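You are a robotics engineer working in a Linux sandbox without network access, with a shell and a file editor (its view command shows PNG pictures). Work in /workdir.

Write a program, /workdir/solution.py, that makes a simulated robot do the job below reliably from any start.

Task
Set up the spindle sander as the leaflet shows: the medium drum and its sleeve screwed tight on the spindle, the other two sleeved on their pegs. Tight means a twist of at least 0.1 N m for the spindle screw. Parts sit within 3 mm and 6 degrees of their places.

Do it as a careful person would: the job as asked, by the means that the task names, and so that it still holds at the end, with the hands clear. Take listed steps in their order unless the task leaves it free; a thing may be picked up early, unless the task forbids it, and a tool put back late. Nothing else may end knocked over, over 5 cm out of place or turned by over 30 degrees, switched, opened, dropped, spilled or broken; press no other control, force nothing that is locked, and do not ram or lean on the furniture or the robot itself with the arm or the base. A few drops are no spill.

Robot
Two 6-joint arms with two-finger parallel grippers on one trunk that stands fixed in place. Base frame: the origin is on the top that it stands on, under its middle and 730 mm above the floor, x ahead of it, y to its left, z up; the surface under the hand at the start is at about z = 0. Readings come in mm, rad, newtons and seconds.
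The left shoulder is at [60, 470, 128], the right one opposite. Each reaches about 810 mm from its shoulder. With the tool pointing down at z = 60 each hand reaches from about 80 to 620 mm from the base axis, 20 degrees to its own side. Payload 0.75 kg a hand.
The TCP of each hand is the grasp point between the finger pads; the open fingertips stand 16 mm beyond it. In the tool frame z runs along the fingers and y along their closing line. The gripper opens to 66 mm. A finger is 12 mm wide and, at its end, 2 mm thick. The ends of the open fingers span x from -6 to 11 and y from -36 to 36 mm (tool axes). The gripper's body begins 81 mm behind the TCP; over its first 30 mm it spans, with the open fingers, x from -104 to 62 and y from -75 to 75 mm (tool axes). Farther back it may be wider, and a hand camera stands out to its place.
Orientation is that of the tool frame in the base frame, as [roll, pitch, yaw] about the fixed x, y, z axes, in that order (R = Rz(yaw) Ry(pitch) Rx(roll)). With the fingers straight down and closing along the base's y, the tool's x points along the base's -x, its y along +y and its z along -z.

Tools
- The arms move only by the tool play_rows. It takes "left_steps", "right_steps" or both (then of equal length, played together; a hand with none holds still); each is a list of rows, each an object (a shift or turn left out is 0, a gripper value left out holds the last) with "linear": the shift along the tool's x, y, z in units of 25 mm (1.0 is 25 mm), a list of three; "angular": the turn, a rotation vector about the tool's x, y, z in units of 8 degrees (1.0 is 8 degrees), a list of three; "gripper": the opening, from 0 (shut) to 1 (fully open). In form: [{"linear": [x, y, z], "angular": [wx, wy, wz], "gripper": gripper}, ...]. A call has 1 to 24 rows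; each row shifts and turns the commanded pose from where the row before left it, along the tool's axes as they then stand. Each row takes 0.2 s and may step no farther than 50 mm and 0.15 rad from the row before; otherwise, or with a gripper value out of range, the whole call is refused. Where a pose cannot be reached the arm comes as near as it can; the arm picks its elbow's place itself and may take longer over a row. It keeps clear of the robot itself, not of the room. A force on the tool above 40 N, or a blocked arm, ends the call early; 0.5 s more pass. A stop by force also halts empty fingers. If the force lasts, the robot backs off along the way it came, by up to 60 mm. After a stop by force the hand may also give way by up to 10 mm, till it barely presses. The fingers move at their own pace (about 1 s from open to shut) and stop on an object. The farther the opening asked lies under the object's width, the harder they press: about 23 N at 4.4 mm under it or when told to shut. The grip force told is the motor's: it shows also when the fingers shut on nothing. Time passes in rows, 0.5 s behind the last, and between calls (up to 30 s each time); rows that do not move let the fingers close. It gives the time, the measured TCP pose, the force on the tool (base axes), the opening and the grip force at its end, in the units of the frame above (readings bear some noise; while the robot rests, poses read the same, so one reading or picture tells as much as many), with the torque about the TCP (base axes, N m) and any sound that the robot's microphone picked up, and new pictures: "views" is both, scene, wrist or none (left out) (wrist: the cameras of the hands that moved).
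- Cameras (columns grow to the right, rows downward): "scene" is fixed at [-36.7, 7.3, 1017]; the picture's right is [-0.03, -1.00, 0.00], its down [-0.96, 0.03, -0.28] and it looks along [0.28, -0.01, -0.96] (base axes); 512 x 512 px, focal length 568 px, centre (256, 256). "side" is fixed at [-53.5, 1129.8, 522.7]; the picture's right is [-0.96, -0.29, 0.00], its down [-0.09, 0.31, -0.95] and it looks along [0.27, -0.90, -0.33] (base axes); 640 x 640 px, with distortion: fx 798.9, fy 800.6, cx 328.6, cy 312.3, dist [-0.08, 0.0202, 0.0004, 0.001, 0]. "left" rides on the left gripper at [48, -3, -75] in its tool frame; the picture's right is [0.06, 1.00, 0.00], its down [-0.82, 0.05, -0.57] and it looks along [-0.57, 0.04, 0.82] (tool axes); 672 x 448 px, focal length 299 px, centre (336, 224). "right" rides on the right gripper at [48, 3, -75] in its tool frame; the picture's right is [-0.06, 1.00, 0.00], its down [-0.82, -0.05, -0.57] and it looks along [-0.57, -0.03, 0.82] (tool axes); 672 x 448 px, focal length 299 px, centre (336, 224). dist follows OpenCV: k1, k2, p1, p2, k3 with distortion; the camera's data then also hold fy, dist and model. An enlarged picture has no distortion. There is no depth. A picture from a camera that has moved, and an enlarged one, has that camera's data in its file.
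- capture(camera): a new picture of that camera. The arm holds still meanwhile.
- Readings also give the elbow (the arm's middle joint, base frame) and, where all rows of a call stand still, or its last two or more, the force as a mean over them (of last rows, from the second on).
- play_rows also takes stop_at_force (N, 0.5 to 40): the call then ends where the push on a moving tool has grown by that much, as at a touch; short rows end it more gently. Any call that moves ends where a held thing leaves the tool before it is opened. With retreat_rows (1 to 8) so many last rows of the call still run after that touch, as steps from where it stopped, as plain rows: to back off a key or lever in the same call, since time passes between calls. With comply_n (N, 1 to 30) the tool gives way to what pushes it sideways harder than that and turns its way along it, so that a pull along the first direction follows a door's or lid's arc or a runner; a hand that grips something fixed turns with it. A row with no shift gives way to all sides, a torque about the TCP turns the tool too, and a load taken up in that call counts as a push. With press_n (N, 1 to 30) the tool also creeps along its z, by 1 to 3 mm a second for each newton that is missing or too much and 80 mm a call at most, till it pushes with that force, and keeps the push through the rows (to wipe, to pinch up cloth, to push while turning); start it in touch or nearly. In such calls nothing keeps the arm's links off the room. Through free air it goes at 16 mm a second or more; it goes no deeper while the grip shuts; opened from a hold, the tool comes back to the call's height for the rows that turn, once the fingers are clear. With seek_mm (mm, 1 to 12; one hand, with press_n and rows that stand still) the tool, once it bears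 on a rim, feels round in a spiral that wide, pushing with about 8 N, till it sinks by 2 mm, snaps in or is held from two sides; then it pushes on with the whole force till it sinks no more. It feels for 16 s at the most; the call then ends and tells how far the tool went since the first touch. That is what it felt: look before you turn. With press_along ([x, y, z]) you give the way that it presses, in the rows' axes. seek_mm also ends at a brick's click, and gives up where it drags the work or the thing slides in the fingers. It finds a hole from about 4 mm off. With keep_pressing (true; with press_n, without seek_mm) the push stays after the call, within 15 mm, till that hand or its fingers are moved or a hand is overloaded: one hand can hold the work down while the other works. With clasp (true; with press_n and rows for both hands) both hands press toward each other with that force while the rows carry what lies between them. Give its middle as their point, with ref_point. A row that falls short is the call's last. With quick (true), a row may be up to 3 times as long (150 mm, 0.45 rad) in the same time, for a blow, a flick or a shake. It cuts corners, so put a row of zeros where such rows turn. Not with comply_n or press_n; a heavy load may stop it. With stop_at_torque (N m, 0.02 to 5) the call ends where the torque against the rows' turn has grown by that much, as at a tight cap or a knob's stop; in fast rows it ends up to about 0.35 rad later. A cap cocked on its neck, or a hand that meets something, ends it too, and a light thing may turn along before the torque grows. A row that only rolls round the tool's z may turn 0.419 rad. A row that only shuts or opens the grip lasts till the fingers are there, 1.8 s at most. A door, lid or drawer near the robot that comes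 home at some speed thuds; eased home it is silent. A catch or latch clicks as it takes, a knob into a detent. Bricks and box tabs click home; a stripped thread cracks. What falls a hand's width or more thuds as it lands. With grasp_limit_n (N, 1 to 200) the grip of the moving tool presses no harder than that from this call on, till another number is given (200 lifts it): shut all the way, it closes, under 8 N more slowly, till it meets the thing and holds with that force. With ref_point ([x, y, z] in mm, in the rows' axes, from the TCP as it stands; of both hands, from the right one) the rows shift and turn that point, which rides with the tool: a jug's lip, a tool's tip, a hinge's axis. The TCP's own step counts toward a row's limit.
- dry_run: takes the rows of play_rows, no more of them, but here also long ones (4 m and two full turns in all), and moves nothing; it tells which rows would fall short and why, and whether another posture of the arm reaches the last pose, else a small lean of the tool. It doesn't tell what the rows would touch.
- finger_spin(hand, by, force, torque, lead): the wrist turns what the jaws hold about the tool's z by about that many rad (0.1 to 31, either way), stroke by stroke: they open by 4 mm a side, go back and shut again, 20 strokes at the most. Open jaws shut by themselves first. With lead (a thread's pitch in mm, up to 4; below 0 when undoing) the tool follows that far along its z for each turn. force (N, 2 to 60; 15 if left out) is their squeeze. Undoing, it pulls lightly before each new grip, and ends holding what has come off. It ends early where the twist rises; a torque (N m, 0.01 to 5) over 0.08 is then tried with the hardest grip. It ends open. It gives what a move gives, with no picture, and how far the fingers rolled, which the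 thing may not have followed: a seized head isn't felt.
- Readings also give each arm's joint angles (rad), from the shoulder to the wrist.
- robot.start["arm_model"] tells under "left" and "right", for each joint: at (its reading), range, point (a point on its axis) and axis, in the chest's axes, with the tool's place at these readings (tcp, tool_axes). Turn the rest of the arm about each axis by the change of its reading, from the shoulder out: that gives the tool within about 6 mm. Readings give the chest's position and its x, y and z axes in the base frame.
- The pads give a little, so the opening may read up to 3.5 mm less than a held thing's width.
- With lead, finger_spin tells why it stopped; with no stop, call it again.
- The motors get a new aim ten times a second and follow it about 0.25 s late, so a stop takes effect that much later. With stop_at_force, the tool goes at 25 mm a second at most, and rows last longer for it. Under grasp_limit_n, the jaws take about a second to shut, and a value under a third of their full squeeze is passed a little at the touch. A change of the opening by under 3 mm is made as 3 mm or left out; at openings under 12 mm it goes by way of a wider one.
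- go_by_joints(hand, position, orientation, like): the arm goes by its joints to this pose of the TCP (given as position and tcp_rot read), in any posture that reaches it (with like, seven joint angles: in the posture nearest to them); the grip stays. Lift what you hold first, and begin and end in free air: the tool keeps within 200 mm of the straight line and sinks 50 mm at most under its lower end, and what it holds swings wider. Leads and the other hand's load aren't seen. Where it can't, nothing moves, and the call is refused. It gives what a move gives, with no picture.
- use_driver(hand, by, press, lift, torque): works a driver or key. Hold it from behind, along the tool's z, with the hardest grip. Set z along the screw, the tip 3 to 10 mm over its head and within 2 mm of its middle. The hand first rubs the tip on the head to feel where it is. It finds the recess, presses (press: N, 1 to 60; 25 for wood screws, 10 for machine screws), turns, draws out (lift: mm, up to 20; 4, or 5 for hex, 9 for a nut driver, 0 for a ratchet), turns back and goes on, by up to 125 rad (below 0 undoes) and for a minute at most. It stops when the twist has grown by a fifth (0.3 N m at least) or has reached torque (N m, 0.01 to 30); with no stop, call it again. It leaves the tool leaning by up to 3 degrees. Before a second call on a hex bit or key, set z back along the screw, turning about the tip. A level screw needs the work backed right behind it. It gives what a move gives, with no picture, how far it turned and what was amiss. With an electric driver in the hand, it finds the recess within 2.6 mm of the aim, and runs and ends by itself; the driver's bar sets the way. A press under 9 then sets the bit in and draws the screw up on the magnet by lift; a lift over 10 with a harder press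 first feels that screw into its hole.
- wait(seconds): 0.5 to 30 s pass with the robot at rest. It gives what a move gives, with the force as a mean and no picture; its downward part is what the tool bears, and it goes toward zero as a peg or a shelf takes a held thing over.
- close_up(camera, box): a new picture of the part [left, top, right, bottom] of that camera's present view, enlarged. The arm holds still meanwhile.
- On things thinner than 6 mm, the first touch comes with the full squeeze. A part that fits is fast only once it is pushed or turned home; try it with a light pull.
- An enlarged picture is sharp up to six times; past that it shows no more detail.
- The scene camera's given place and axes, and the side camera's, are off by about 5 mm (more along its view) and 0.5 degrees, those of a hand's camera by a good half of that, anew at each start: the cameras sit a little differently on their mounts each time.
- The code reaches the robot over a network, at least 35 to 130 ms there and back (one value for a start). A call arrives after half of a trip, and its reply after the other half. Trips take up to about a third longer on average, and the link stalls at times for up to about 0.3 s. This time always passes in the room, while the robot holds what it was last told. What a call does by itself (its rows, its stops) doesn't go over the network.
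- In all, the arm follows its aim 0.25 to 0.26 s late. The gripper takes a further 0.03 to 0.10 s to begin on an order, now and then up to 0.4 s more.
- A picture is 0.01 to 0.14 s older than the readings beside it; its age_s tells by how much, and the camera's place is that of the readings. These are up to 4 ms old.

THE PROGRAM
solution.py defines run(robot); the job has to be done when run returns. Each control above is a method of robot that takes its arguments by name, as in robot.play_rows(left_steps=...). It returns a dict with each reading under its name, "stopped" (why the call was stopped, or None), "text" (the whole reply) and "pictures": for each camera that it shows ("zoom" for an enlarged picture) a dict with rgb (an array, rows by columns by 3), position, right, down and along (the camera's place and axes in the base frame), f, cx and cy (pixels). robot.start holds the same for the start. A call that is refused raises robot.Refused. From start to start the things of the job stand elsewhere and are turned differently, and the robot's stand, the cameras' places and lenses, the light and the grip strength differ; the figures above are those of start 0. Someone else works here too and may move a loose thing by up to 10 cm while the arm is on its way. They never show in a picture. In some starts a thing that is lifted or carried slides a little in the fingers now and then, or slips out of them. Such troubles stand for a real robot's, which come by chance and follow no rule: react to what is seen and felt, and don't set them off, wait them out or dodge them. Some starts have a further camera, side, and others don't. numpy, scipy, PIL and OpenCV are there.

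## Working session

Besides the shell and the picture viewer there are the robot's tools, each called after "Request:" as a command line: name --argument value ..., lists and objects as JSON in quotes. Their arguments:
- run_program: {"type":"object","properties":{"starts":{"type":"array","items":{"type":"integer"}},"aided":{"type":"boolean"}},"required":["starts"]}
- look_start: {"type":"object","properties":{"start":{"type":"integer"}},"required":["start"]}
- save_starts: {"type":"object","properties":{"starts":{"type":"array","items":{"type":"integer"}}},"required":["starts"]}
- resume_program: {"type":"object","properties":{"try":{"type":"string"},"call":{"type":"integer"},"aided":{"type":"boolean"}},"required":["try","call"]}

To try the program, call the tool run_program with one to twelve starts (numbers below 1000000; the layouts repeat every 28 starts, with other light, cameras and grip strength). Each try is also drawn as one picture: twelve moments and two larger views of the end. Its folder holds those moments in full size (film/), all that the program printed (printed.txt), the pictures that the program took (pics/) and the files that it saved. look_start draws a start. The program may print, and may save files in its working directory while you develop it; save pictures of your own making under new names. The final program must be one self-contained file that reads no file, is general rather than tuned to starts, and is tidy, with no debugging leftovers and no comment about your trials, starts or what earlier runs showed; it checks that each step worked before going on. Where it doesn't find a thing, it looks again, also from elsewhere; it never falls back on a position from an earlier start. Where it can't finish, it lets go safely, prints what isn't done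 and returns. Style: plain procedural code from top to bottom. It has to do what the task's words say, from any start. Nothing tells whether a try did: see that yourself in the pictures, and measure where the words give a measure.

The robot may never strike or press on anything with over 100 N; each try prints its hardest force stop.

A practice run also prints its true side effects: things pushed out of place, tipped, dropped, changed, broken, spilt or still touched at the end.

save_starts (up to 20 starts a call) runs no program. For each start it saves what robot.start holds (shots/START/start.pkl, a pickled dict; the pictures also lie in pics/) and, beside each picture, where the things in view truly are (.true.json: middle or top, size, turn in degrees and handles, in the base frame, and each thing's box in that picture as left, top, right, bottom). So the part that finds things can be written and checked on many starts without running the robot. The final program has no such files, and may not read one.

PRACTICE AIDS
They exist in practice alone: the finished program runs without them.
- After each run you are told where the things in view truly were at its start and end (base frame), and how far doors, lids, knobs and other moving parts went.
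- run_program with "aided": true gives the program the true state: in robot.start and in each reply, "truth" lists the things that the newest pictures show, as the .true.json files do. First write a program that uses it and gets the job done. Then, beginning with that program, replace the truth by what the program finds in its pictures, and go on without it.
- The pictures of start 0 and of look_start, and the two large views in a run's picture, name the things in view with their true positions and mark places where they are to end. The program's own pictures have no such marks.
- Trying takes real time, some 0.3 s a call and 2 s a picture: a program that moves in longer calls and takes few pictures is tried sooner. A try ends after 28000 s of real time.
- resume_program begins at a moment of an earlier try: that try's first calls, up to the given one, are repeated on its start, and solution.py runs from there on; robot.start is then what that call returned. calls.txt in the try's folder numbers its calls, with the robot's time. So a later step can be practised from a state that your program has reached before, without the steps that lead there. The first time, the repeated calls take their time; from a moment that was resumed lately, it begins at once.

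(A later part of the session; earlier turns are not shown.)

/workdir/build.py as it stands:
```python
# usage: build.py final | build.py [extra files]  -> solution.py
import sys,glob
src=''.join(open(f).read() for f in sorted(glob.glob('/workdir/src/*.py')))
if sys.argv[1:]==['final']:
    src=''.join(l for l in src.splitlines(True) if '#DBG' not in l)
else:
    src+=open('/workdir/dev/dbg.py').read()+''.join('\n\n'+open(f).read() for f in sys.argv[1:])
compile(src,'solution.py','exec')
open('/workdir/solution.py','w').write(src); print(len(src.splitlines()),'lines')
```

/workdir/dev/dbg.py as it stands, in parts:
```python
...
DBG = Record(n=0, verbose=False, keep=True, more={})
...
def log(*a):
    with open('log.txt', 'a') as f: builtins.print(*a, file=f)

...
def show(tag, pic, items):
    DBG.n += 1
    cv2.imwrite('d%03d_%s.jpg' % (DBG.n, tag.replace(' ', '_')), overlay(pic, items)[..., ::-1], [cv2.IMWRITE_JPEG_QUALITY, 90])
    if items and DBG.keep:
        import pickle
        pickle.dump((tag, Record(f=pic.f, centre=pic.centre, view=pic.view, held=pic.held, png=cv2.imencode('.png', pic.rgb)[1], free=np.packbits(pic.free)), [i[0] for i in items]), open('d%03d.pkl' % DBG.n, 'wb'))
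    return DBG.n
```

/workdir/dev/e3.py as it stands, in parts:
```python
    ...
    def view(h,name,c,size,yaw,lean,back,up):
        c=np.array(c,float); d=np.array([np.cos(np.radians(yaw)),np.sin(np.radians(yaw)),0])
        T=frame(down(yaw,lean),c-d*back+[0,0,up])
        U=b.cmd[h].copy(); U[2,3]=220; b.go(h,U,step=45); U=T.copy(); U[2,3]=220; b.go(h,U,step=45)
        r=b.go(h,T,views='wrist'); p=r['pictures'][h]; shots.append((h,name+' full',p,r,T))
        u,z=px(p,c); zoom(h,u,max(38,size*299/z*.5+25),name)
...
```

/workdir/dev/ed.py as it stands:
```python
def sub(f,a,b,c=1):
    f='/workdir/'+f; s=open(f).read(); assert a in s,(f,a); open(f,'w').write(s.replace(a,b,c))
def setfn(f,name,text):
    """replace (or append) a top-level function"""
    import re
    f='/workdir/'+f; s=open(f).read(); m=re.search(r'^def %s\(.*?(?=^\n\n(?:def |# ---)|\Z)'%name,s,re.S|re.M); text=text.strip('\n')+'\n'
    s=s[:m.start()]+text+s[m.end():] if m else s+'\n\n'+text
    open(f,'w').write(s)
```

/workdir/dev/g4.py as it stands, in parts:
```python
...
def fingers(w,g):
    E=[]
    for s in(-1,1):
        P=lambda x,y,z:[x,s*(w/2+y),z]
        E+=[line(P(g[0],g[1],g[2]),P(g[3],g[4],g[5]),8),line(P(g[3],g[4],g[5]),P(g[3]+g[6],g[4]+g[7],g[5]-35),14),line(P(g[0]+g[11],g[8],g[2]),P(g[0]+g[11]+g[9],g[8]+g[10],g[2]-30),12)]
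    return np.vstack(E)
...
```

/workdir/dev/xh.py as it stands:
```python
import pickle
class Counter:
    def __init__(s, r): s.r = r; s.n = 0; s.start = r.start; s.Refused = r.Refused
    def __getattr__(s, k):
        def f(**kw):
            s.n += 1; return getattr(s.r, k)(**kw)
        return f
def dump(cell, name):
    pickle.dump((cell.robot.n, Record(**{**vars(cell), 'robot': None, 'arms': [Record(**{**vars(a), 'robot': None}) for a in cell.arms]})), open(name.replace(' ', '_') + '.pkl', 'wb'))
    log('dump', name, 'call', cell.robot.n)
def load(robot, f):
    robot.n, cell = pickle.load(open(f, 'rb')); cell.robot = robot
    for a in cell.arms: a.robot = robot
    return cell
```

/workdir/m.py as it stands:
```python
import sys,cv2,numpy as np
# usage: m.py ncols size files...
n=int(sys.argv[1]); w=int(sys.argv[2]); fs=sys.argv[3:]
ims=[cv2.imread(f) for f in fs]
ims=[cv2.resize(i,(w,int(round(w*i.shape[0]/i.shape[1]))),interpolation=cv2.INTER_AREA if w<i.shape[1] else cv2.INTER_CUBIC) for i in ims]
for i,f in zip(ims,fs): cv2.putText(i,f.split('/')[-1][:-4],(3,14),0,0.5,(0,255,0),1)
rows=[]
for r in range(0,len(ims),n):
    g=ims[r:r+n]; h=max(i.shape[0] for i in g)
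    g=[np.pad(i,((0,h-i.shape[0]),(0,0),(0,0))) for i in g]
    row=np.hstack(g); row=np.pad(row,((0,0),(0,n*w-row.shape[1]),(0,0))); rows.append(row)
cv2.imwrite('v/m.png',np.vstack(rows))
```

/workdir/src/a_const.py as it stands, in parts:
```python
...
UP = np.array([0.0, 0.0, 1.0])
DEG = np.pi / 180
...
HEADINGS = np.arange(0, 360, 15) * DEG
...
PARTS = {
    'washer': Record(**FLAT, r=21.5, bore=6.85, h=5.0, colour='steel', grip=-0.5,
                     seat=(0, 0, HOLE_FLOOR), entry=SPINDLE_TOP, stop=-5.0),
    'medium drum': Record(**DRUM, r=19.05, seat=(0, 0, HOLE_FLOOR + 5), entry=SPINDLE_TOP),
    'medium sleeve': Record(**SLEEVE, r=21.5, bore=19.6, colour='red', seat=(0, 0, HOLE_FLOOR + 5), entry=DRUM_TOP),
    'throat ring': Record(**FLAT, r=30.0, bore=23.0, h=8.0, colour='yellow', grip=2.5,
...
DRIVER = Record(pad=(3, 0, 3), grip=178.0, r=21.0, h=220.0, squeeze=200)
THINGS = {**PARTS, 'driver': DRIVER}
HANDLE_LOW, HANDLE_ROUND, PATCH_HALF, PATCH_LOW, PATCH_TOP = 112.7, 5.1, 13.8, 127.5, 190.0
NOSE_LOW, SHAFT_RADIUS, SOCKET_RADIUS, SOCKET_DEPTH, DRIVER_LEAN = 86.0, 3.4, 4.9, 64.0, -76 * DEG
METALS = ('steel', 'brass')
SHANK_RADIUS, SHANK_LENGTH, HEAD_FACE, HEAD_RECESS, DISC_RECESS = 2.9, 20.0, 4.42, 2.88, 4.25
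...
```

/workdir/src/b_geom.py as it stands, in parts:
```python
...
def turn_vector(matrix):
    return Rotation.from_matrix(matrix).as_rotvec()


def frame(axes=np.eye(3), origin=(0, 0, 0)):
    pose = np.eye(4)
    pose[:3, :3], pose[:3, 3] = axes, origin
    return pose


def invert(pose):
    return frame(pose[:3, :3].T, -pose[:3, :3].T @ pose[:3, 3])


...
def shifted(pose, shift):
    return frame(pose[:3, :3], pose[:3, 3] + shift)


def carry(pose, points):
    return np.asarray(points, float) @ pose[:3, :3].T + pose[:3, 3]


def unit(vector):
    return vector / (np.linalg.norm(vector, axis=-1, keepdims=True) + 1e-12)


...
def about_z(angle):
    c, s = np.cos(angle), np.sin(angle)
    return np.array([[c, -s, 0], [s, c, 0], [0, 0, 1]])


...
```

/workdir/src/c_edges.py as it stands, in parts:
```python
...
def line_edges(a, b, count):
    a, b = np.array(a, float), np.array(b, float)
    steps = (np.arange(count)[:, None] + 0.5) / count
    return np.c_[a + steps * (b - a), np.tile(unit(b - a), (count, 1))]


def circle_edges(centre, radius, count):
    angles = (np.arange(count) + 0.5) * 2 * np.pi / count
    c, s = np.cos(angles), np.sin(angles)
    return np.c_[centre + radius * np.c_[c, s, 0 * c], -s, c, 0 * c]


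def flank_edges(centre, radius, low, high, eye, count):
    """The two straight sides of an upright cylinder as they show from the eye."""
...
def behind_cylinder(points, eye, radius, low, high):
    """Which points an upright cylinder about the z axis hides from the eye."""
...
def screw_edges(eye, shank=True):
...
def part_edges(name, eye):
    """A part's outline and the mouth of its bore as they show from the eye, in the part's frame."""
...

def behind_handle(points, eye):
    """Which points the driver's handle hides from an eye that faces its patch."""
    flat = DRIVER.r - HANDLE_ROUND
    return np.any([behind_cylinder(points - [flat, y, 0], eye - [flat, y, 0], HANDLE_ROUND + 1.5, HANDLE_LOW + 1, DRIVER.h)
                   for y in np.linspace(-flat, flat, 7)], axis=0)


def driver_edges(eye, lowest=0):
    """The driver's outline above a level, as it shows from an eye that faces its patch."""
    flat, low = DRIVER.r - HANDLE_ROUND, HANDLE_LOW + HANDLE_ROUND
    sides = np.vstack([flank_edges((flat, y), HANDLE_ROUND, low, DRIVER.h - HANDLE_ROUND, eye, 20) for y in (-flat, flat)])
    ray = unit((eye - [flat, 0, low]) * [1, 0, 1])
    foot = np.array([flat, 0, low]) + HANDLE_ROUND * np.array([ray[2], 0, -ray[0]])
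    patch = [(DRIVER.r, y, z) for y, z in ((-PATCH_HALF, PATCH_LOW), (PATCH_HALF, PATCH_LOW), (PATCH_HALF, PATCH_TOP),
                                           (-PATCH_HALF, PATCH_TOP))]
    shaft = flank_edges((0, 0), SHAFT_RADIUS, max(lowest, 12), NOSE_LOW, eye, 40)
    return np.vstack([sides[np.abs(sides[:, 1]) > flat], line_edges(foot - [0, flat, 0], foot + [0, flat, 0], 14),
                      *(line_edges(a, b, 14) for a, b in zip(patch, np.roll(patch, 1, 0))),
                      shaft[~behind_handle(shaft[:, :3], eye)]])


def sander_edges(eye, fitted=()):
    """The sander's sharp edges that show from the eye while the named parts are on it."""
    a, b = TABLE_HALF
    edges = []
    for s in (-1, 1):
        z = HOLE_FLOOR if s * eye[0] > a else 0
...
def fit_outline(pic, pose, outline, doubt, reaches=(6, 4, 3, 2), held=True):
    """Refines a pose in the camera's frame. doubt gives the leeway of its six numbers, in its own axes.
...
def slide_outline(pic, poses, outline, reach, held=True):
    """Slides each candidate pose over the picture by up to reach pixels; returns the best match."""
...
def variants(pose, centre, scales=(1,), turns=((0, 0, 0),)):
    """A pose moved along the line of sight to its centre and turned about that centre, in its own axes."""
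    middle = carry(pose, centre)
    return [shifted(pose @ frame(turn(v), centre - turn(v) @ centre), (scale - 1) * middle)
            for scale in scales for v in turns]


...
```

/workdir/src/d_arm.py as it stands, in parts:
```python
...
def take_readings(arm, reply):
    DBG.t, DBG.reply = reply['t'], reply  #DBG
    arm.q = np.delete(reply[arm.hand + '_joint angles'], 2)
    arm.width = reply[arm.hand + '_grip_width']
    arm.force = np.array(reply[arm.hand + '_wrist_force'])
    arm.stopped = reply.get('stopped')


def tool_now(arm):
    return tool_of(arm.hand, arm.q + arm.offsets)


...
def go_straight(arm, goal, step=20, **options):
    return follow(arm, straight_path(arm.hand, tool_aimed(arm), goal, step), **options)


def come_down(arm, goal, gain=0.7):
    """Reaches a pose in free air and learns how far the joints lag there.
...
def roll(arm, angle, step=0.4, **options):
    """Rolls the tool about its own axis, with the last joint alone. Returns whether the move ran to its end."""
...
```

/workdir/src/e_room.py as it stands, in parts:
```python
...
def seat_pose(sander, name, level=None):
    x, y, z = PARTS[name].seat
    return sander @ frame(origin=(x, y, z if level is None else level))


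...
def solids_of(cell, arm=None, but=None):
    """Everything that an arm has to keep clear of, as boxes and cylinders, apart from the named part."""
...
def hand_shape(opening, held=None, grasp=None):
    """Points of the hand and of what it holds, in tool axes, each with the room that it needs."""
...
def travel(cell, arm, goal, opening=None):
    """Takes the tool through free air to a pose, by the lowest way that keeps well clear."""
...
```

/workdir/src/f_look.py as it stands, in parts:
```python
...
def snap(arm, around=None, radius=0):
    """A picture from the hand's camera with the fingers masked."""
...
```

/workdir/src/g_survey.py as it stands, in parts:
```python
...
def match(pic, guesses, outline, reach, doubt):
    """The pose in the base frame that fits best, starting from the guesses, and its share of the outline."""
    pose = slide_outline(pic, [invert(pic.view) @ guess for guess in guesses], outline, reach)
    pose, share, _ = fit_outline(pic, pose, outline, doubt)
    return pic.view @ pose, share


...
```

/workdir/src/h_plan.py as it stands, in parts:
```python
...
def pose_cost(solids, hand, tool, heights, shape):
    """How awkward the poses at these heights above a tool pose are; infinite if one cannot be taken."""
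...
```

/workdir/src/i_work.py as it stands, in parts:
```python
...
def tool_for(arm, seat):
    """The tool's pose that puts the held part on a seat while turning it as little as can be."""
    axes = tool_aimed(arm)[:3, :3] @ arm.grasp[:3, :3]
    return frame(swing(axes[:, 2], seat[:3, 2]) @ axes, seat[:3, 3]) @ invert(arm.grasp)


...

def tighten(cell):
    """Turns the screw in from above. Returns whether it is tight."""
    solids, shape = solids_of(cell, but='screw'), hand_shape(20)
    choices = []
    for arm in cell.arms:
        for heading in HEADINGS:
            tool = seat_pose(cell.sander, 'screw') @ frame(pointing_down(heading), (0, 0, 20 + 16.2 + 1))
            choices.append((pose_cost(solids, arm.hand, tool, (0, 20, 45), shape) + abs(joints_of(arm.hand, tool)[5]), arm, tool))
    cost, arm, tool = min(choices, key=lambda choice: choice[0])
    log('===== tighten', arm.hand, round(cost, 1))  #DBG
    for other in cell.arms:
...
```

```bash
cd /workdir && cat > /tmp/e.py <<'EOF'
exec(open('/workdir/dev/ed.py').read())
sub('src/a_const.py','''HANDLE_LOW, HANDLE_ROUND, PATCH_HALF, PATCH_LOW, PATCH_TOP = 112.7, 5.1, 13.8, 127.5, 190.0
NOSE_LOW, SHAFT_RADIUS, SOCKET_RADIUS, SOCKET_DEPTH, DRIVER_LEAN = 86.0, 3.4, 4.9, 64.0, -76 * DEG
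''','''HANDLE_LOW, HANDLE_ROUND, PATCH_HALF, PATCH_LOW, PATCH_TOP = 112.6, 6.5, 13.7, 127.5, 192.0
NOSE_RADIUS, NOSE_LOW, SHAFT_RADIUS, BIT_RADIUS, BIT_TOP, POINT_TOP = 14.0, 95.1, 3.5, 3.1, 24.0, 5.0
SOCKET_RADIUS, SOCKET_DEPTH, DRIVER_LEAN = 4.9, 64.0, -76 * DEG
''')
setfn('src/c_edges.py','behind_handle','''
def behind_handle(points, eye):
    """Which points the driver's handle hides from an eye that faces its patch."""
    flat = DRIVER.r - HANDLE_ROUND
    return np.any([behind_cylinder(points - [flat, y, 0], eye - [flat, y, 0], HANDLE_ROUND + 0.3, HANDLE_LOW + 5, DRIVER.h)
                   for y in np.linspace(-flat, flat, 7)], axis=0)
''')
setfn('src/c_edges.py','driver_edges','''
def driver_edges(eye, lowest=0):
    """The driver's outline above a level, as it shows from an eye that faces its patch."""
    flat, low = DRIVER.r - HANDLE_ROUND, HANDLE_LOW + HANDLE_ROUND
    sides = np.vstack([flank_edges((flat, y), HANDLE_ROUND, low, DRIVER.h - HANDLE_ROUND, eye, 20)
                       for y in (-flat, flat)])
    ray = unit((eye - [flat, 0, low]) * [1, 0, 1])
    foot = np.array([flat, 0, low]) + HANDLE_ROUND * np.array([ray[2], 0, -ray[0]])
    patch = [(DRIVER.r + 0.3, side * PATCH_HALF, z)
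             for side, z in ((-1, PATCH_LOW), (1, PATCH_LOW), (1, PATCH_TOP), (-1, PATCH_TOP))]
    nose = circle_edges([0, 0, NOSE_LOW], NOSE_RADIUS, 40)
    shaft = np.vstack([flank_edges((0, 0), SHAFT_RADIUS, BIT_TOP, NOSE_LOW, eye, 24),
                       flank_edges((0, 0), BIT_RADIUS, POINT_TOP + 2, BIT_TOP, eye, 6)])
    shaft = shaft[(shaft[:, 2] > lowest) & ~behind_cylinder(shaft[:, :3], eye, NOSE_RADIUS + 0.5, NOSE_LOW, low)]
    below = np.vstack([nose[nose[:, 0] > 0], shaft])
    return np.vstack([sides[np.abs(sides[:, 1]) > flat], line_edges(foot - [0, flat, 0], foot + [0, flat, 0], 14),
                      *(line_edges(a, b, 14) for a, b in zip(patch, np.roll(patch, 1, 0))),
                      below[~behind_handle(below[:, :3], eye)]])
''')
import re
s=open('/workdir/src/i_work.py').read(); s=s[:s.index('\n\ndef tighten')]; open('/workdir/src/i_work.py','w').write(s)
EOF
python3 /tmp/e.py
cat > src/j_driver.py <<'EOF'


# ---------------------------------------------------------------- tightening the screw

def fit_driver(pic, guess, lowest, doubt, reach):
    """The driver's pose in the camera's frame and the share of its outline that fits, searched within reach pixels."""
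    middle = DRIVER.grip * UP

    def outline(eye):
        return driver_edges(eye + middle, lowest) - np.r_[middle, 0, 0, 0]

    guess = guess @ frame(origin=middle)
    starts = [guess] + [slide_outline(pic, variants(guess @ frame(origin=z * UP), np.zeros(3), (0.96, 1, 1.04)),
                                      outline, reach, False) for z in (-12, -6, 0, 6, 12)]
    pose, share, _ = max((fit_outline(pic, start, outline, doubt, (8, 6, 4, 3, 2), False) for start in starts),
                         key=lambda found: found[1])
    log('  driver', show('driver', pic, [(pose, outline, False)]), round(share, 2), (invert(guess) @ pose)[:3, 3], turn_vector((invert(guess) @ pose)[:3, :3]) / DEG)  #DBG
    return pose @ frame(origin=-middle), share


def measure_driver(arm):
    """Measures from a close look how the driver sits in the fingers. Returns whether it was seen there."""
    guess = invert(arm.mount) @ arm.grasp
    pose, share = fit_driver(snap(arm, carry(guess, 95 * UP), 62), guess, 0, [2, 1, 3, 0.02, 0.04, 0.03], 10)
    if share > 0.55:
        arm.grasp = arm.mount @ pose
    return share > 0.55
EOF
cat > dev/res.py <<'EOF'
RESUME='/workdir/runs/029_start0/driver.pkl'
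EOF
cat > dev/x12.py <<'EOF'
def run(robot):
    robot = Counter(robot); cell = load(robot, RESUME); DBG.t=robot.start['t']; DBG.reply=robot.start; log('=====')
    left,arm=cell.arms; take_readings(arm, robot.start)
    arm.grasp = arm.grasp @ frame(origin=11*UP); cell.socket = cell.socket @ frame(origin=11*UP)
    measure_driver(arm); measure_driver(arm)
    log(cell.fitted, invert(arm.grasp)[:3,3])
    solids=solids_of(cell,arm,'screw'); shape=hand_shape(42)
    top=PARTS['screw'].seat[2]+24
    seats=[cell.sander@frame(about_z(h),(0,0,top)) for h in HEADINGS]
    cost,seat=min([(pose_cost(solids,'right',s@invert(arm.grasp),(0,25,50),shape),s) for s in seats],key=lambda c:c[0])
    log('cost',cost)
    sander=cell.sander; axis=sander[:3,2]
    travel(cell,arm,shifted(seat,45*axis)@invert(arm.grasp))
    for height,reach in ((30,24),(18,6),(14,0)):
        come_down(arm, tool_for(arm, sander@frame(origin=(top+height)*UP)), 0.9)
        measure_driver(arm)
        pic=snap(arm); pic.held='driver',invert(arm.mount)@arm.grasp
        held=pic.held; 
        guess=invert(pic.view)@sander; o=lambda e: sander_edges(e,cell.fitted)
        if reach: guess=slide_outline(pic,[guess],o,reach)
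        pose,share,cnt=fit_outline(pic,guess,o,[5,5,5,.005,.005,.005]); log(' sander',show('sander',pic,[(pose,o,True)]),share,cnt,(pic.view@pose)[:3,3]-sander[:3,3]); sander=pic.view@pose
        log(' tip', carry(invert(sander)@tool_now(arm)@arm.grasp,[0,0,0])-top*UP, (invert(sander)@tool_now(arm)@arm.grasp)[:2,2]/DEG, arm.force)
        S=invert(pic.view)@seat_pose(sander,'screw',PARTS['screw'].seat[2]+5.8)
        z=snap(arm,carry(S,28*UP),24); show('tip',z,[(held[1],driver_edges,False),(S,lambda e:screw_edges(e,False),False),(invert(pic.view)@seat_pose(sander,'clamp disc'),lambda e:part_edges('clamp disc',e),False)])
    cell.sander=sander
    dump(cell,'over')
    cv2.imwrite('side.png',robot.close_up(camera='side',box=[160,100,480,420])['pictures']['zoom']['rgb'][...,::-1])
EOF
python3 build.py dev/res.py dev/xh.py dev/x12.py
```

```text
1565 lines
```

Request:
resume_program --try "029_start0" --call 301

```text
start 0: the program ran to its end; ended at 490 s after 19 calls; force stops 0; side effects: sd tools power is still touched; sd tools power does not stay where it was left; picture: runs/030_start0/film.png
truly, at the start (base frame, mm): spindle sander middle [281.0, -39.0, 82.0], turned -89.0 degrees; bottom washer middle [354.0, 155.0, 23.0], turned -89.0 degrees; medium rubber drum middle [425.0, -25.0, 47.0], turned 12.0 degrees; medium sanding sleeve middle [309.0, 324.0, 47.0], turned -42.0 degrees; small rubber drum middle [164.0, -151.0, 47.0], turned 176.0 degrees; small sanding sleeve middle [293.0, -229.0, 47.0], turned 69.0 degrees; large rubber drum middle [180.0, -250.0, 47.0], turned 97.0 degrees; large sanding sleeve middle [416.0, -250.0, 47.0], turned -121.0 degrees; throat ring middle [347.0, 240.0, 26.0], turned -89.0 degrees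; clamp disc middle [267.0, -320.0, 17.0], turned 31.0 degrees; spindle screw middle [266.0, 268.0, 16.0], turned 11.0 degrees; spindle sander board middle [321.0, -36.0, 12.0], turned -89.0 degrees; electric cross screwdriver middle [424.0, -374.0, 171.0], turned -89.0 degrees; way bar (green end pushed in: it drives in; red: o middle [420.0, -374.0, 120.0], slid to 5.0 (shut -5.0, open 5.0); electric cross screwdriver shaft middle [425.0, -374.0, 67.0], turned to -0.0 degrees (shut 0.0, open 360.0); tool block middle [425.0, -374.0, 47.0], turned -89.0 degrees
truly, at the end (base frame, mm): spindle sander middle [281.0, -39.0, 82.0], turned -89.0 degrees; bottom washer middle [280.0, 9.0, 77.0], turned -61.0 degrees; medium rubber drum middle [281.0, 9.0, 114.0], turned 59.0 degrees; medium sanding sleeve middle [281.0, 9.0, 114.0], turned -76.0 degrees; small rubber drum middle [164.0, -151.0, 47.0], turned 176.0 degrees; small sanding sleeve middle [293.0, -229.0, 47.0], turned 69.0 degrees; large rubber drum middle [180.0, -250.0, 47.0], turned 97.0 degrees; large sanding sleeve middle [416.0, -250.0, 47.0], turned -121.0 degrees; throat ring middle [280.0, 9.0, 78.0], turned -106.0 degrees; clamp disc middle [281.0, 9.0, 154.0], turned -61.0 degrees; spindle screw middle [280.0, 9.0, 156.0], turned 33.0 degrees; electric cross screwdriver middle [281.0, 6.0, 335.0], turned -148.0 degrees; way bar (green end pushed in: it drives in; red: o middle [278.0, 11.0, 284.0], slid to 5.0 (shut -5.0, open 5.0); electric cross screwdriver shaft middle [281.0, 7.0, 231.0], turned to 0.4 degrees (shut 0.0, open 360.0); spindle sander board middle [321.0, -36.0, 12.0], turned -89.0 degrees; spindle sander leaflet middle [600.0, 18.0, 133.0], turned -91.0 degrees
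truly, parts that move: way bar (green end pushed in: it drives in; red: o slides from -5 (shut) to 5 (open) mm: 5 at the start, 5 to 5 on the way, 5 at the end; electric cross screwdriver shaft turns from 0 (shut) to 360 (open) degrees: -0 at the start, -0 to 0.4 on the way, 0.4 at the end
```

```bash
cd /workdir && ./lg; cd runs/030_start0; ls; python3 ../../m.py 2 672 $(ls d*_driver.jpg | tail -1) $(ls d*_sander.jpg | tail -1) $(ls d*_tip.jpg | tail -1) side.png
```

```text
=====
 driver 1 0.73 [-0.12 -0.17 -1.04] [0.07 -0.27 0.51]
 driver 2 0.74 [0.06 -0.02 0.02] [0. 0.1 0.06]
['washer', 'medium drum', 'medium sleeve', 'throat ring', 'clamp disc', 'screw'] [7.39 -0.4 161.29]
cost 0.694855989975804
travel right 4 4 -17.7 [-12. 42.]
 driver 3 0.75 [0.03 0.01 -0.29] [-0.08 0.17 -0.1]
 sander 4 0.9508196721311475 58 [2.57 -2.47 -0.03]
 tip [-6.46 -7.91 32.56] [0.77 -0.23] [-0.5 -0.3 -0.9]
 driver 6 0.78 [-0.16 -0.01 0.27] [0.01 -0.4 0.01]
 sander 7 0.9523809523809523 60 [0.2 -0.6 -0.27]
 tip [-0.8 -2.55 18.18] [0.11 0.11] [-1. 0.7 -0.7]
 driver 9 0.73 [0.23 0.01 -0.29] [0. 0.53 -0.08]
 sander 10 0.9838709677419355 61 [0.19 0.16 0.66]
 tip [-0.84 2.15 13.95] [0.44 -0.3] [-0.5 0. -1.6]
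dump over call 319
calls.txt
d001.pkl
d001_driver.jpg
d002.pkl
d002_driver.jpg
d003.pkl
d003_driver.jpg
d004.pkl
d004_sander.jpg
d005.pkl
d005_tip.jpg
d006.pkl
d006_driver.jpg
d007.pkl
d007_sander.jpg
d008.pkl
d008_tip.jpg
d009.pkl
d009_driver.jpg
d010.pkl
d010_sander.jpg
d011.pkl
d011_tip.jpg
film
film.png
log.txt
over.pkl
pics
printed.txt
side.png
solution.py
```

View /workdir/v/m.png

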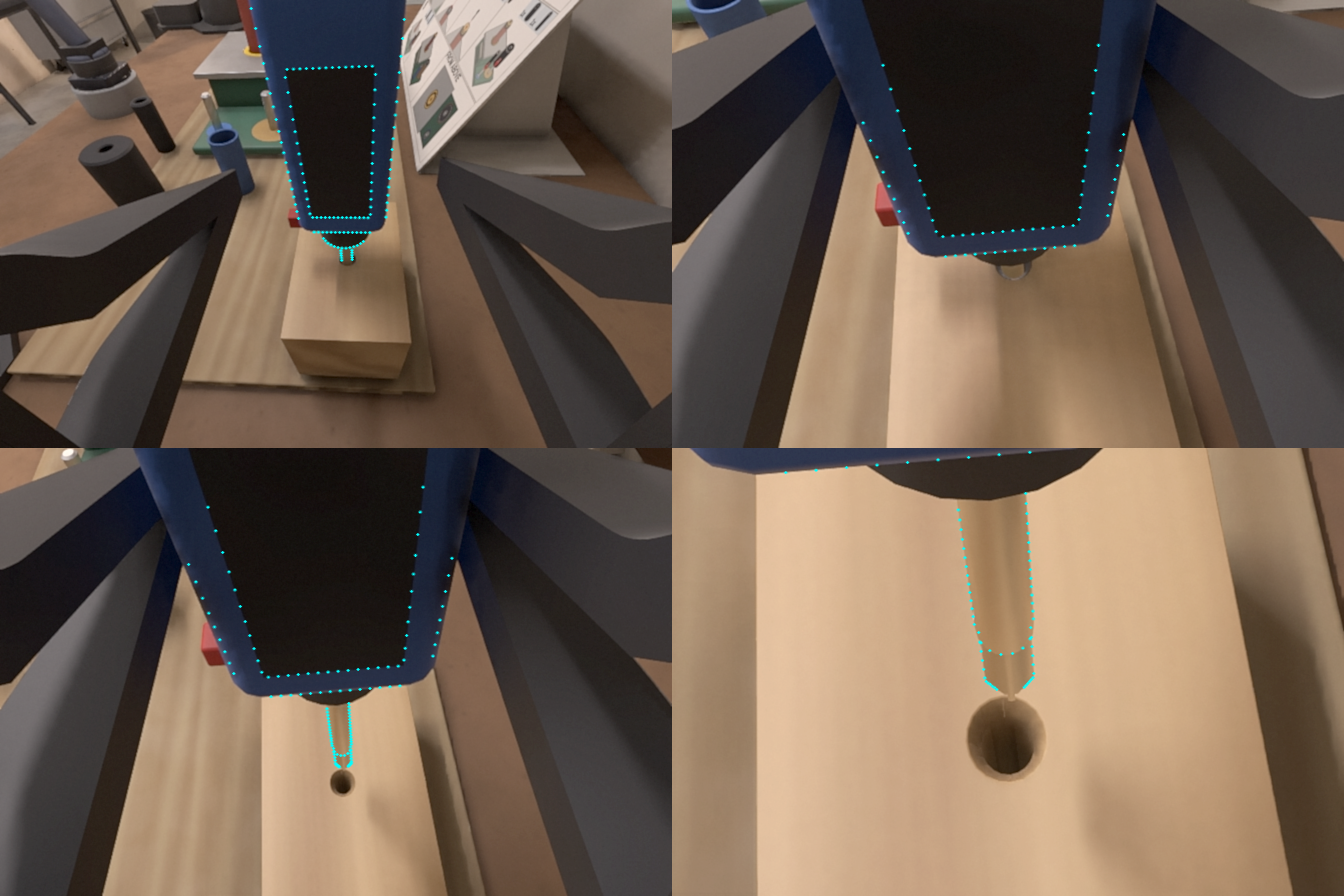

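```bash
cd /workdir && sed -i "s#'v/m.png'#'/workdir/v/m.png'#" m.py && cat m.py; cd runs/030_start0; python3 ../../m.py 2 672 $(ls d*_driver.jpg | tail -1) $(ls d*_sander.jpg | tail -1) $(ls d*_tip.jpg | tail -1) side.png
```

```text
import sys,cv2,numpy as np
# usage: m.py ncols size files...
n=int(sys.argv[1]); w=int(sys.argv[2]); fs=sys.argv[3:]
ims=[cv2.imread(f) for f in fs]
ims=[cv2.resize(i,(w,int(round(w*i.shape[0]/i.shape[1]))),interpolation=cv2.INTER_AREA if w<i.shape[1] else cv2.INTER_CUBIC) for i in ims]
for i,f in zip(ims,fs): cv2.putText(i,f.split('/')[-1][:-4],(3,14),0,0.5,(0,255,0),1)
rows=[]
for r in range(0,len(ims),n):
    g=ims[r:r+n]; h=max(i.shape[0] for i in g)
    g=[np.pad(i,((0,h-i.shape[0]),(0,0),(0,0))) for i in g]
    row=np.hstack(g); row=np.pad(row,((0,0),(0,n*w-row.shape[1]),(0,0))); rows.append(row)
cv2.imwrite('/workdir/v/m.png',np.vstack(rows))
```

View /workdir/v/m.png

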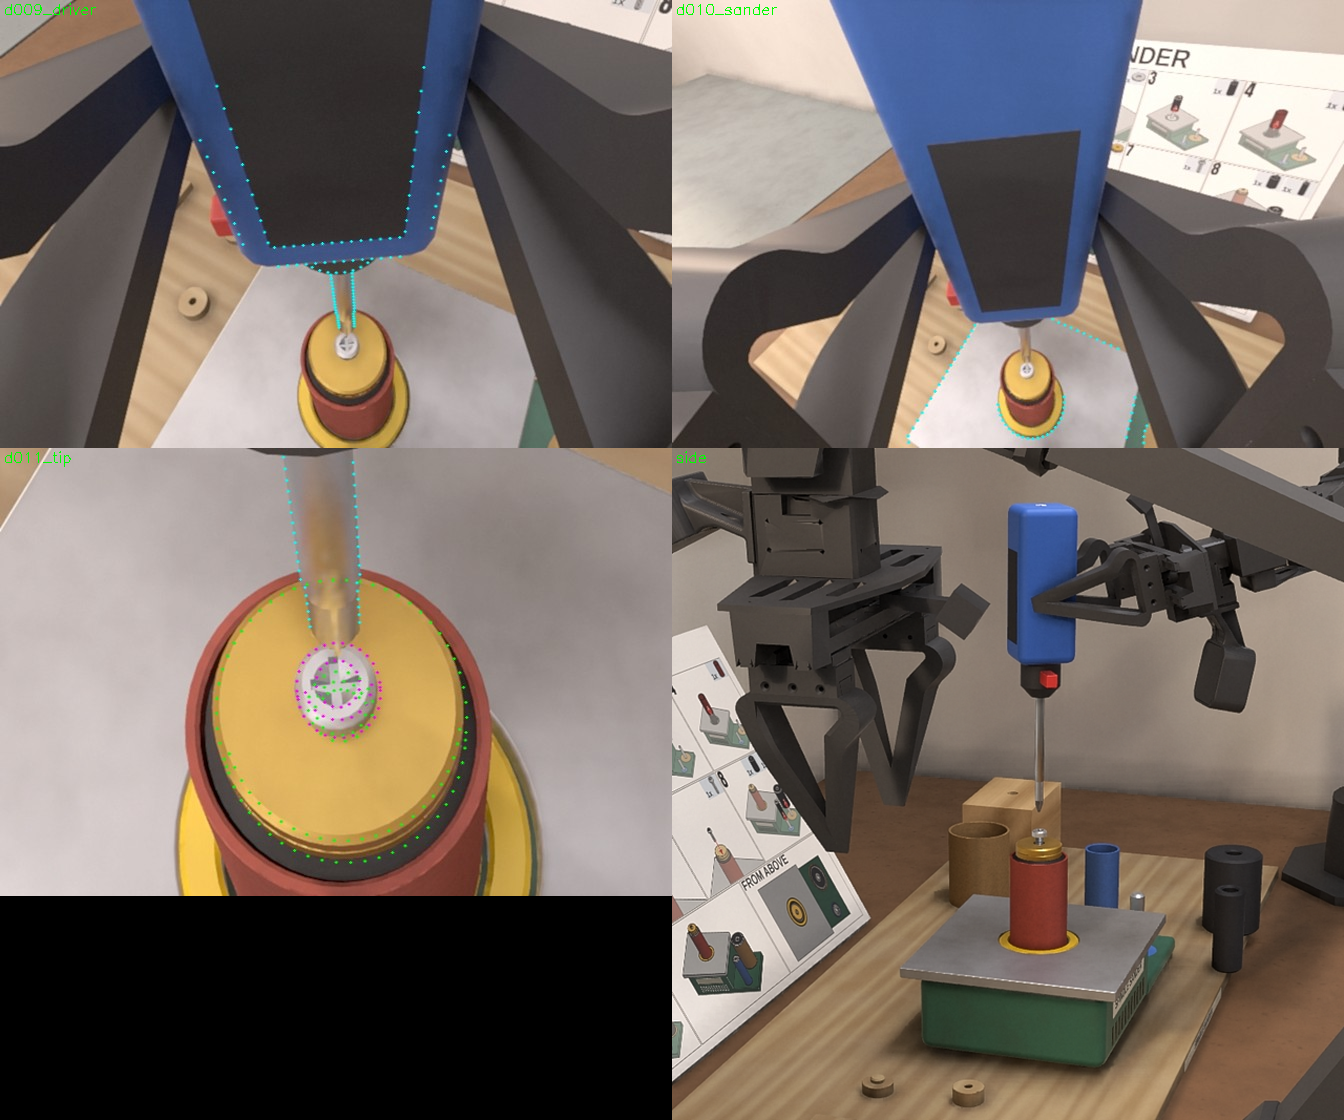

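```bash
cd /workdir && cat >> src/j_driver.py <<'EOF'


def find_head(arm, expected, reach):
    """The pose of the screw head's top from a close look past the driver, and its height over the disc; or None."""
    screw, disc = PARTS['screw'], PARTS['clamp disc']
    guess = invert(tool_now(arm) @ arm.mount) @ expected
    pic = snap(arm, carry(guess, -8 * UP), disc.r + 4 + reach)
    pic.held = 'driver', invert(arm.mount) @ arm.grasp

    def disc_outline(eye):
        edges = part_edges('clamp disc', eye)
        return edges[np.hypot(edges[:, 0], edges[:, 1]) > disc.r - 2]

    def head_outline(eye):
        return screw_edges(eye + screw.h * UP, False) - np.r_[screw.h * UP, 0, 0, 0]

    below = guess @ frame(origin=-(disc.h + 7) * UP)
    below = slide_outline(pic, variants(below, np.zeros(3), (0.98, 1, 1.02)), disc_outline, int((reach + 2) * pic.f / guess[2, 3]))
    below, share, _ = fit_outline(pic, below, disc_outline, [3, 3, 4, 0.003, 0.003, 0.001])
    tries = [fit_outline(pic, below @ frame(origin=(disc.h + rise) * UP), head_outline, [0.4, 0.4, 1.5, 0.002, 0.002, 0.001], (4, 3, 2))
             for rise in (4, 6, 8, 10)]
    head, head_share, _ = max(tries, key=lambda found: found[1])
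    height = (invert(below) @ head)[2, 3] - disc.h
    log('  head', show('head', pic, [(head, head_outline, True), (below, disc_outline, True), (pic.held[1], driver_edges, False)]), round(share, 2), round(head_share, 2), (invert(below) @ head)[:3, 3], (invert(guess) @ head)[:3, 3])  #DBG
    return (pic.view @ head, height) if min(share, head_share) > 0.45 else None
EOF
cat > dev/res.py <<'EOF'
RESUME='/workdir/runs/030_start0/over.pkl'
EOF
cat > dev/x12.py <<'EOF'
import re
def snd():
    t=DBG.reply['text']; return [l[:200] for l in re.split(r'[\n]',t) if re.search('ound|hear|click|whir|hum|motor',l)][:3]
def run(robot):
    robot = Counter(robot); cell = load(robot, RESUME); DBG.t=robot.start['t']; DBG.reply=robot.start; log('=====')
    left,arm=cell.arms
    head=seat_pose(cell.sander,'screw')@frame(origin=30*UP); axis=head[:3,2]
    for k in range(10):
        measure_driver(arm); head,h=find_head(arm,head,3)
        over=invert(head)@tool_now(arm)@arm.grasp; log(' tip',over[:3,3],over[:2,2]/DEG,round(h,1),arm.force)
        if np.hypot(*over[:2,3])<0.6 and over[2,3]<5: break
        come_down(arm,tool_for(arm,shifted(head,3*axis)),0.6)
    dump(cell,'aimed')
    goal=tool_for(arm,head); free=arm.force.copy()
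    for d in (0,2,4,6,8,10,12,14,16,18,20):
        go_straight(arm,shifted(goal,-d*axis),6); take_readings(arm,robot.wait(seconds=0.5))
        log(d,(invert(head)@tool_now(arm)@arm.grasp)[:3,3],arm.force-free,DBG.reply['right_torque'],arm.width,snd(),DBG.t)
        if d in (4,10,20): show('press',snap(arm,carry(invert(arm.mount)@arm.grasp,0*UP),22),[])
        if (arm.force-free)[2]>16: break
    log(list(DBG.reply))
    cv2.imwrite('side.png',robot.close_up(camera='side',box=[260,140,380,330])['pictures']['zoom']['rgb'][...,::-1])
EOF
python3 build.py dev/res.py dev/xh.py dev/x12.py
```

```text
1584 lines
```

Request:
resume_program --try "030_start0" --call 319

```text
start 0: the program ran to its end; ended at 516 s after 34 calls; force stops 0; side effects: sd tools power is still touched; picture: runs/031_start0/film.png
truly, at the start (base frame, mm): spindle sander middle [281.0, -39.0, 82.0], turned -89.0 degrees; bottom washer middle [354.0, 155.0, 23.0], turned -89.0 degrees; medium rubber drum middle [425.0, -25.0, 47.0], turned 12.0 degrees; medium sanding sleeve middle [309.0, 324.0, 47.0], turned -42.0 degrees; small rubber drum middle [164.0, -151.0, 47.0], turned 176.0 degrees; small sanding sleeve middle [293.0, -229.0, 47.0], turned 69.0 degrees; large rubber drum middle [180.0, -250.0, 47.0], turned 97.0 degrees; large sanding sleeve middle [416.0, -250.0, 47.0], turned -121.0 degrees; throat ring middle [347.0, 240.0, 26.0], turned -89.0 degrees; clamp disc middle [267.0, -320.0, 17.0], turned 31.0 degrees; spindle screw middle [266.0, 268.0, 16.0], turned 11.0 degrees; spindle sander board middle [321.0, -36.0, 12.0], turned -89.0 degrees; electric cross screwdriver middle [424.0, -374.0, 171.0], turned -89.0 degrees; way bar (green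 end pushed in: it drives in; red: o middle [420.0, -374.0, 120.0], slid to 5.0 (shut -5.0, open 5.0); electric cross screwdriver shaft middle [425.0, -374.0, 67.0], turned to -0.0 degrees (shut 0.0, open 360.0); tool block middle [425.0, -374.0, 47.0], turned -89.0 degrees
truly, at the end (base frame, mm): spindle sander middle [281.0, -39.0, 82.0], turned -89.0 degrees; bottom washer middle [280.0, 9.0, 77.0], turned -61.0 degrees; medium rubber drum middle [281.0, 9.0, 114.0], turned 59.0 degrees; medium sanding sleeve middle [281.0, 9.0, 114.0], turned -76.0 degrees; small rubber drum middle [164.0, -151.0, 47.0], turned 176.0 degrees; small sanding sleeve middle [293.0, -229.0, 47.0], turned 69.0 degrees; large rubber drum middle [180.0, -250.0, 47.0], turned 97.0 degrees; large sanding sleeve middle [416.0, -250.0, 47.0], turned -121.0 degrees; throat ring middle [280.0, 9.0, 78.0], turned -106.0 degrees; clamp disc middle [281.0, 9.0, 154.0], turned -61.0 degrees; spindle screw middle [280.0, 9.0, 154.0], turned -28.0 degrees; electric cross screwdriver middle [283.0, 7.0, 316.0], turned -148.0 degrees; way bar (green end pushed in: it drives in; red: o middle [279.0, 12.0, 265.0], slid to 5.0 (shut -5.0, open 5.0); electric cross screwdriver shaft middle [281.0, 8.0, 212.0], turned to -778.7 degrees (shut 0.0, open 360.0); spindle sander board middle [321.0, -36.0, 12.0], turned -89.0 degrees; spindle sander leaflet middle [600.0, 18.0, 133.0], turned -91.0 degrees
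truly, parts that move: way bar (green end pushed in: it drives in; red: o slides from -5 (shut) to 5 (open) mm: 5 at the start, 5 to 5 on the way, 5 at the end; electric cross screwdriver shaft turns from 0 (shut) to 360 (open) degrees: -0 at the start, -778.7 to 0.4 on the way, -778.7 at the end
```

```bash
cd /workdir && ./lg; cd runs/031_start0; python3 ../../m.py 3 450 $(ls d*_head.jpg | tail -1) d*_press.jpg side.png
```

```text
=====
 driver 1 0.75 [-0.05 0. 0.11] [-0.01 -0.14 0.02]
 head 2 0.71 0.89 [0.01 0.23 16.22] [-0.83 0.58 -2.83]
 tip [0.18 1.22 10.89] [0.39 -0.17] 7.2 [-0.5 0. -1.6]
 driver 3 0.78 [-0.13 -0.02 0.13] [0.01 -0.26 -0.]
 head 4 0.74 0.83 [0.03 0.22 16.24] [-0.24 0.09 -0.07]
 tip [1.86 -0.59 3.3] [-0.33 0.06] 7.2 [0.3 0.4 -1.2]
 driver 5 0.75 [-0.06 0.04 0.06] [-0.07 -0.1 -0.02]
 head 6 0.73 0.97 [0.01 0.25 16.15] [0.03 0.12 0.01]
 tip [-0.15 -0. 2.97] [0.27 -0.05] 7.2 [-0.4 0.1 -0.1]
dump aimed call 327
0 [1.38 -0.77 -2.13] [-0.5 -2.4 -3.3] [0.03, -0.01, 0.0] 41.8 [] 497.5
2 [1.77 0.19 -3.13] [0.6 -0.5 -1.6] [-0.04, 0.01, -0.02] 41.8 [] 499.3
4 [-0.07 -0.09 -3.03] [0.7 -0.4 -1.4] [-0.07, 0.04, -0.03] 41.8 [] 501.1
6 [-0.22 -0.09 -5.32] [-0.3 0.9 0.3] [0.0, 0.15, 0.01] 41.8 [] 503.0
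8 [0.35 0.82 -6.39] [0.2 1.5 1.] [-0.03, 0.12, -0.01] 41.8 [] 504.8
10 [-0.55 1.24 -6.4] [-0.2 0.7 2.2] [-0.06, 0.1, -0.05] 41.8 [] 506.6
12 [-0.48 2.03 -6.27] [-0.8 0.6 2.5] [-0.1, 0.14, -0.04] 41.8 [] 508.5
14 [-0.3 4.13 -6.44] [0. 1.9 3.6] [-0.16, 0.13, -0.04] 41.8 [] 510.3
16 [-0.85 4.18 -6.91] [0.2 1.8 2.4] [0.03, -0.06, -0.02] 41.8 [] 512.1
18 [-0.88 5.08 -7.65] [0.2 2. 5.3] [0.03, -0.08, 0.0] 41.8 [] 513.9
20 [-1.09 5.67 -7.58] [0.2 -0.3 5.2] [-0.21, 0.06, 0.01] 41.8 [] 515.7
['stopped', 'text', 't', 'left_position', 'left_tcp_rot', 'left_wrist_force', 'left_mean force', 'left_torque', 'left_grip_width', 'left_gripper_force', 'left_joint angles', 'left_elbow', 'right_position', 'right_tcp_rot', 'right_wrist_force', 'right_mean force', 'right_torque', 'right_grip_width', 'right_gripper_force', 'right_joint angles', 'right_elbow', 'chest position', 'chest axes', 'pictures']
```

View /workdir/v/m.png

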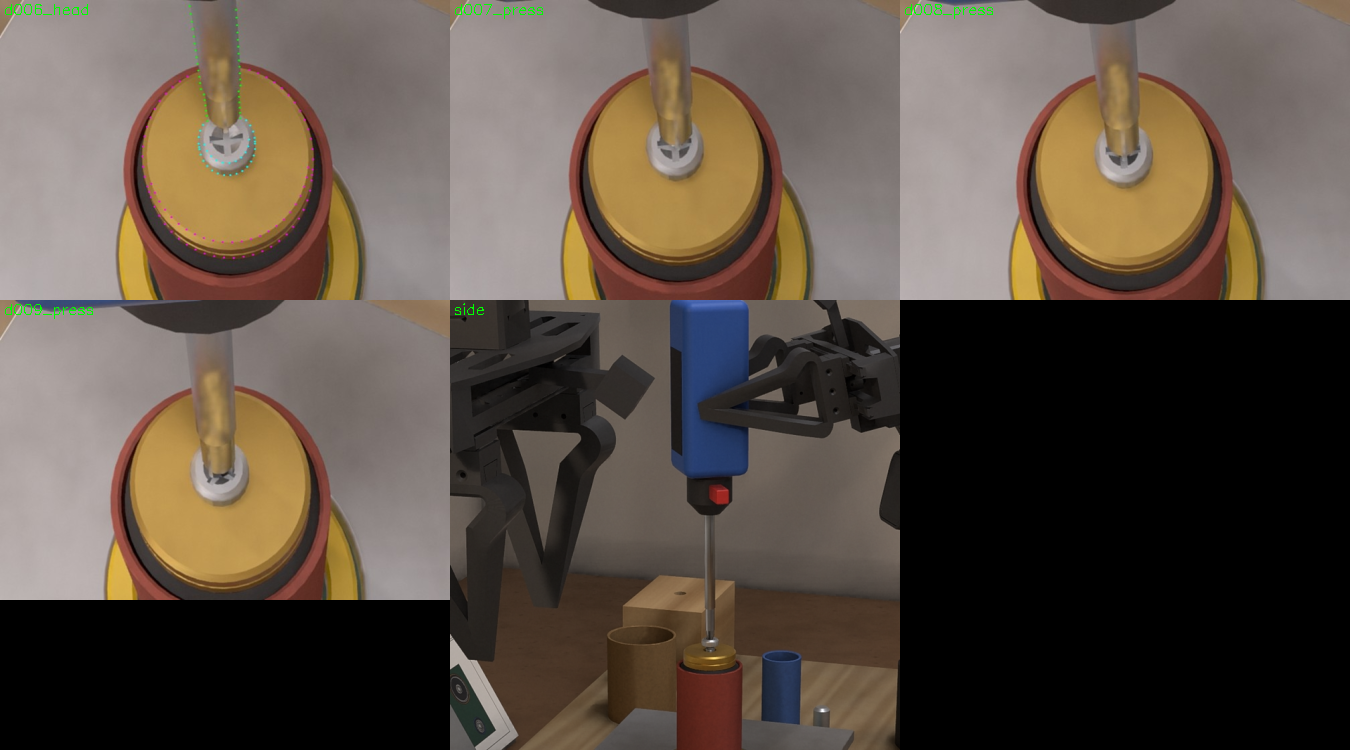

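```bash
cd /workdir; cat > dev/res.py <<'EOF'
RESUME='/workdir/runs/031_start0/aimed.pkl'
EOF
cat > dev/x12.py <<'EOF'
import re
def snd():
    t=DBG.reply['text']; return [l[:300] for l in re.split(r'[\n]',t) if not re.match(r'\s*(t:|left_|right_|chest)',l)][:4]
def run(robot):
    robot = Counter(robot); cell = load(robot, RESUME); DBG.t=robot.start['t']; DBG.reply=robot.start; log('=====')
    left,arm=cell.arms
    head=seat_pose(cell.sander,'screw')@frame(origin=27*UP); axis=head[:3,2]
    head,h=find_head(arm,head,3)
    goal=tool_for(arm,head); free=arm.force.copy()
    go_straight(arm,shifted(goal,-2*axis),6)
    for k in range(5):
        take_readings(arm,robot.play_rows(right_steps=[{}]*15,press_n=10,press_along=(-arm.grasp[:3,2]).tolist()))
        over=invert(head)@tool_now(arm)@arm.grasp
        log(k,over[:3,3],over[:2,2]/DEG,arm.force-free,DBG.reply['right_torque'],arm.width,arm.stopped,snd(),DBG.t)
        find_head(arm,head,3)
    measure_driver(arm)
    cv2.imwrite('side.png',robot.close_up(camera='side',box=[260,140,380,330])['pictures']['zoom']['rgb'][...,::-1])
EOF
python3 build.py dev/res.py dev/xh.py dev/x12.py
```

```text
1580 lines
```

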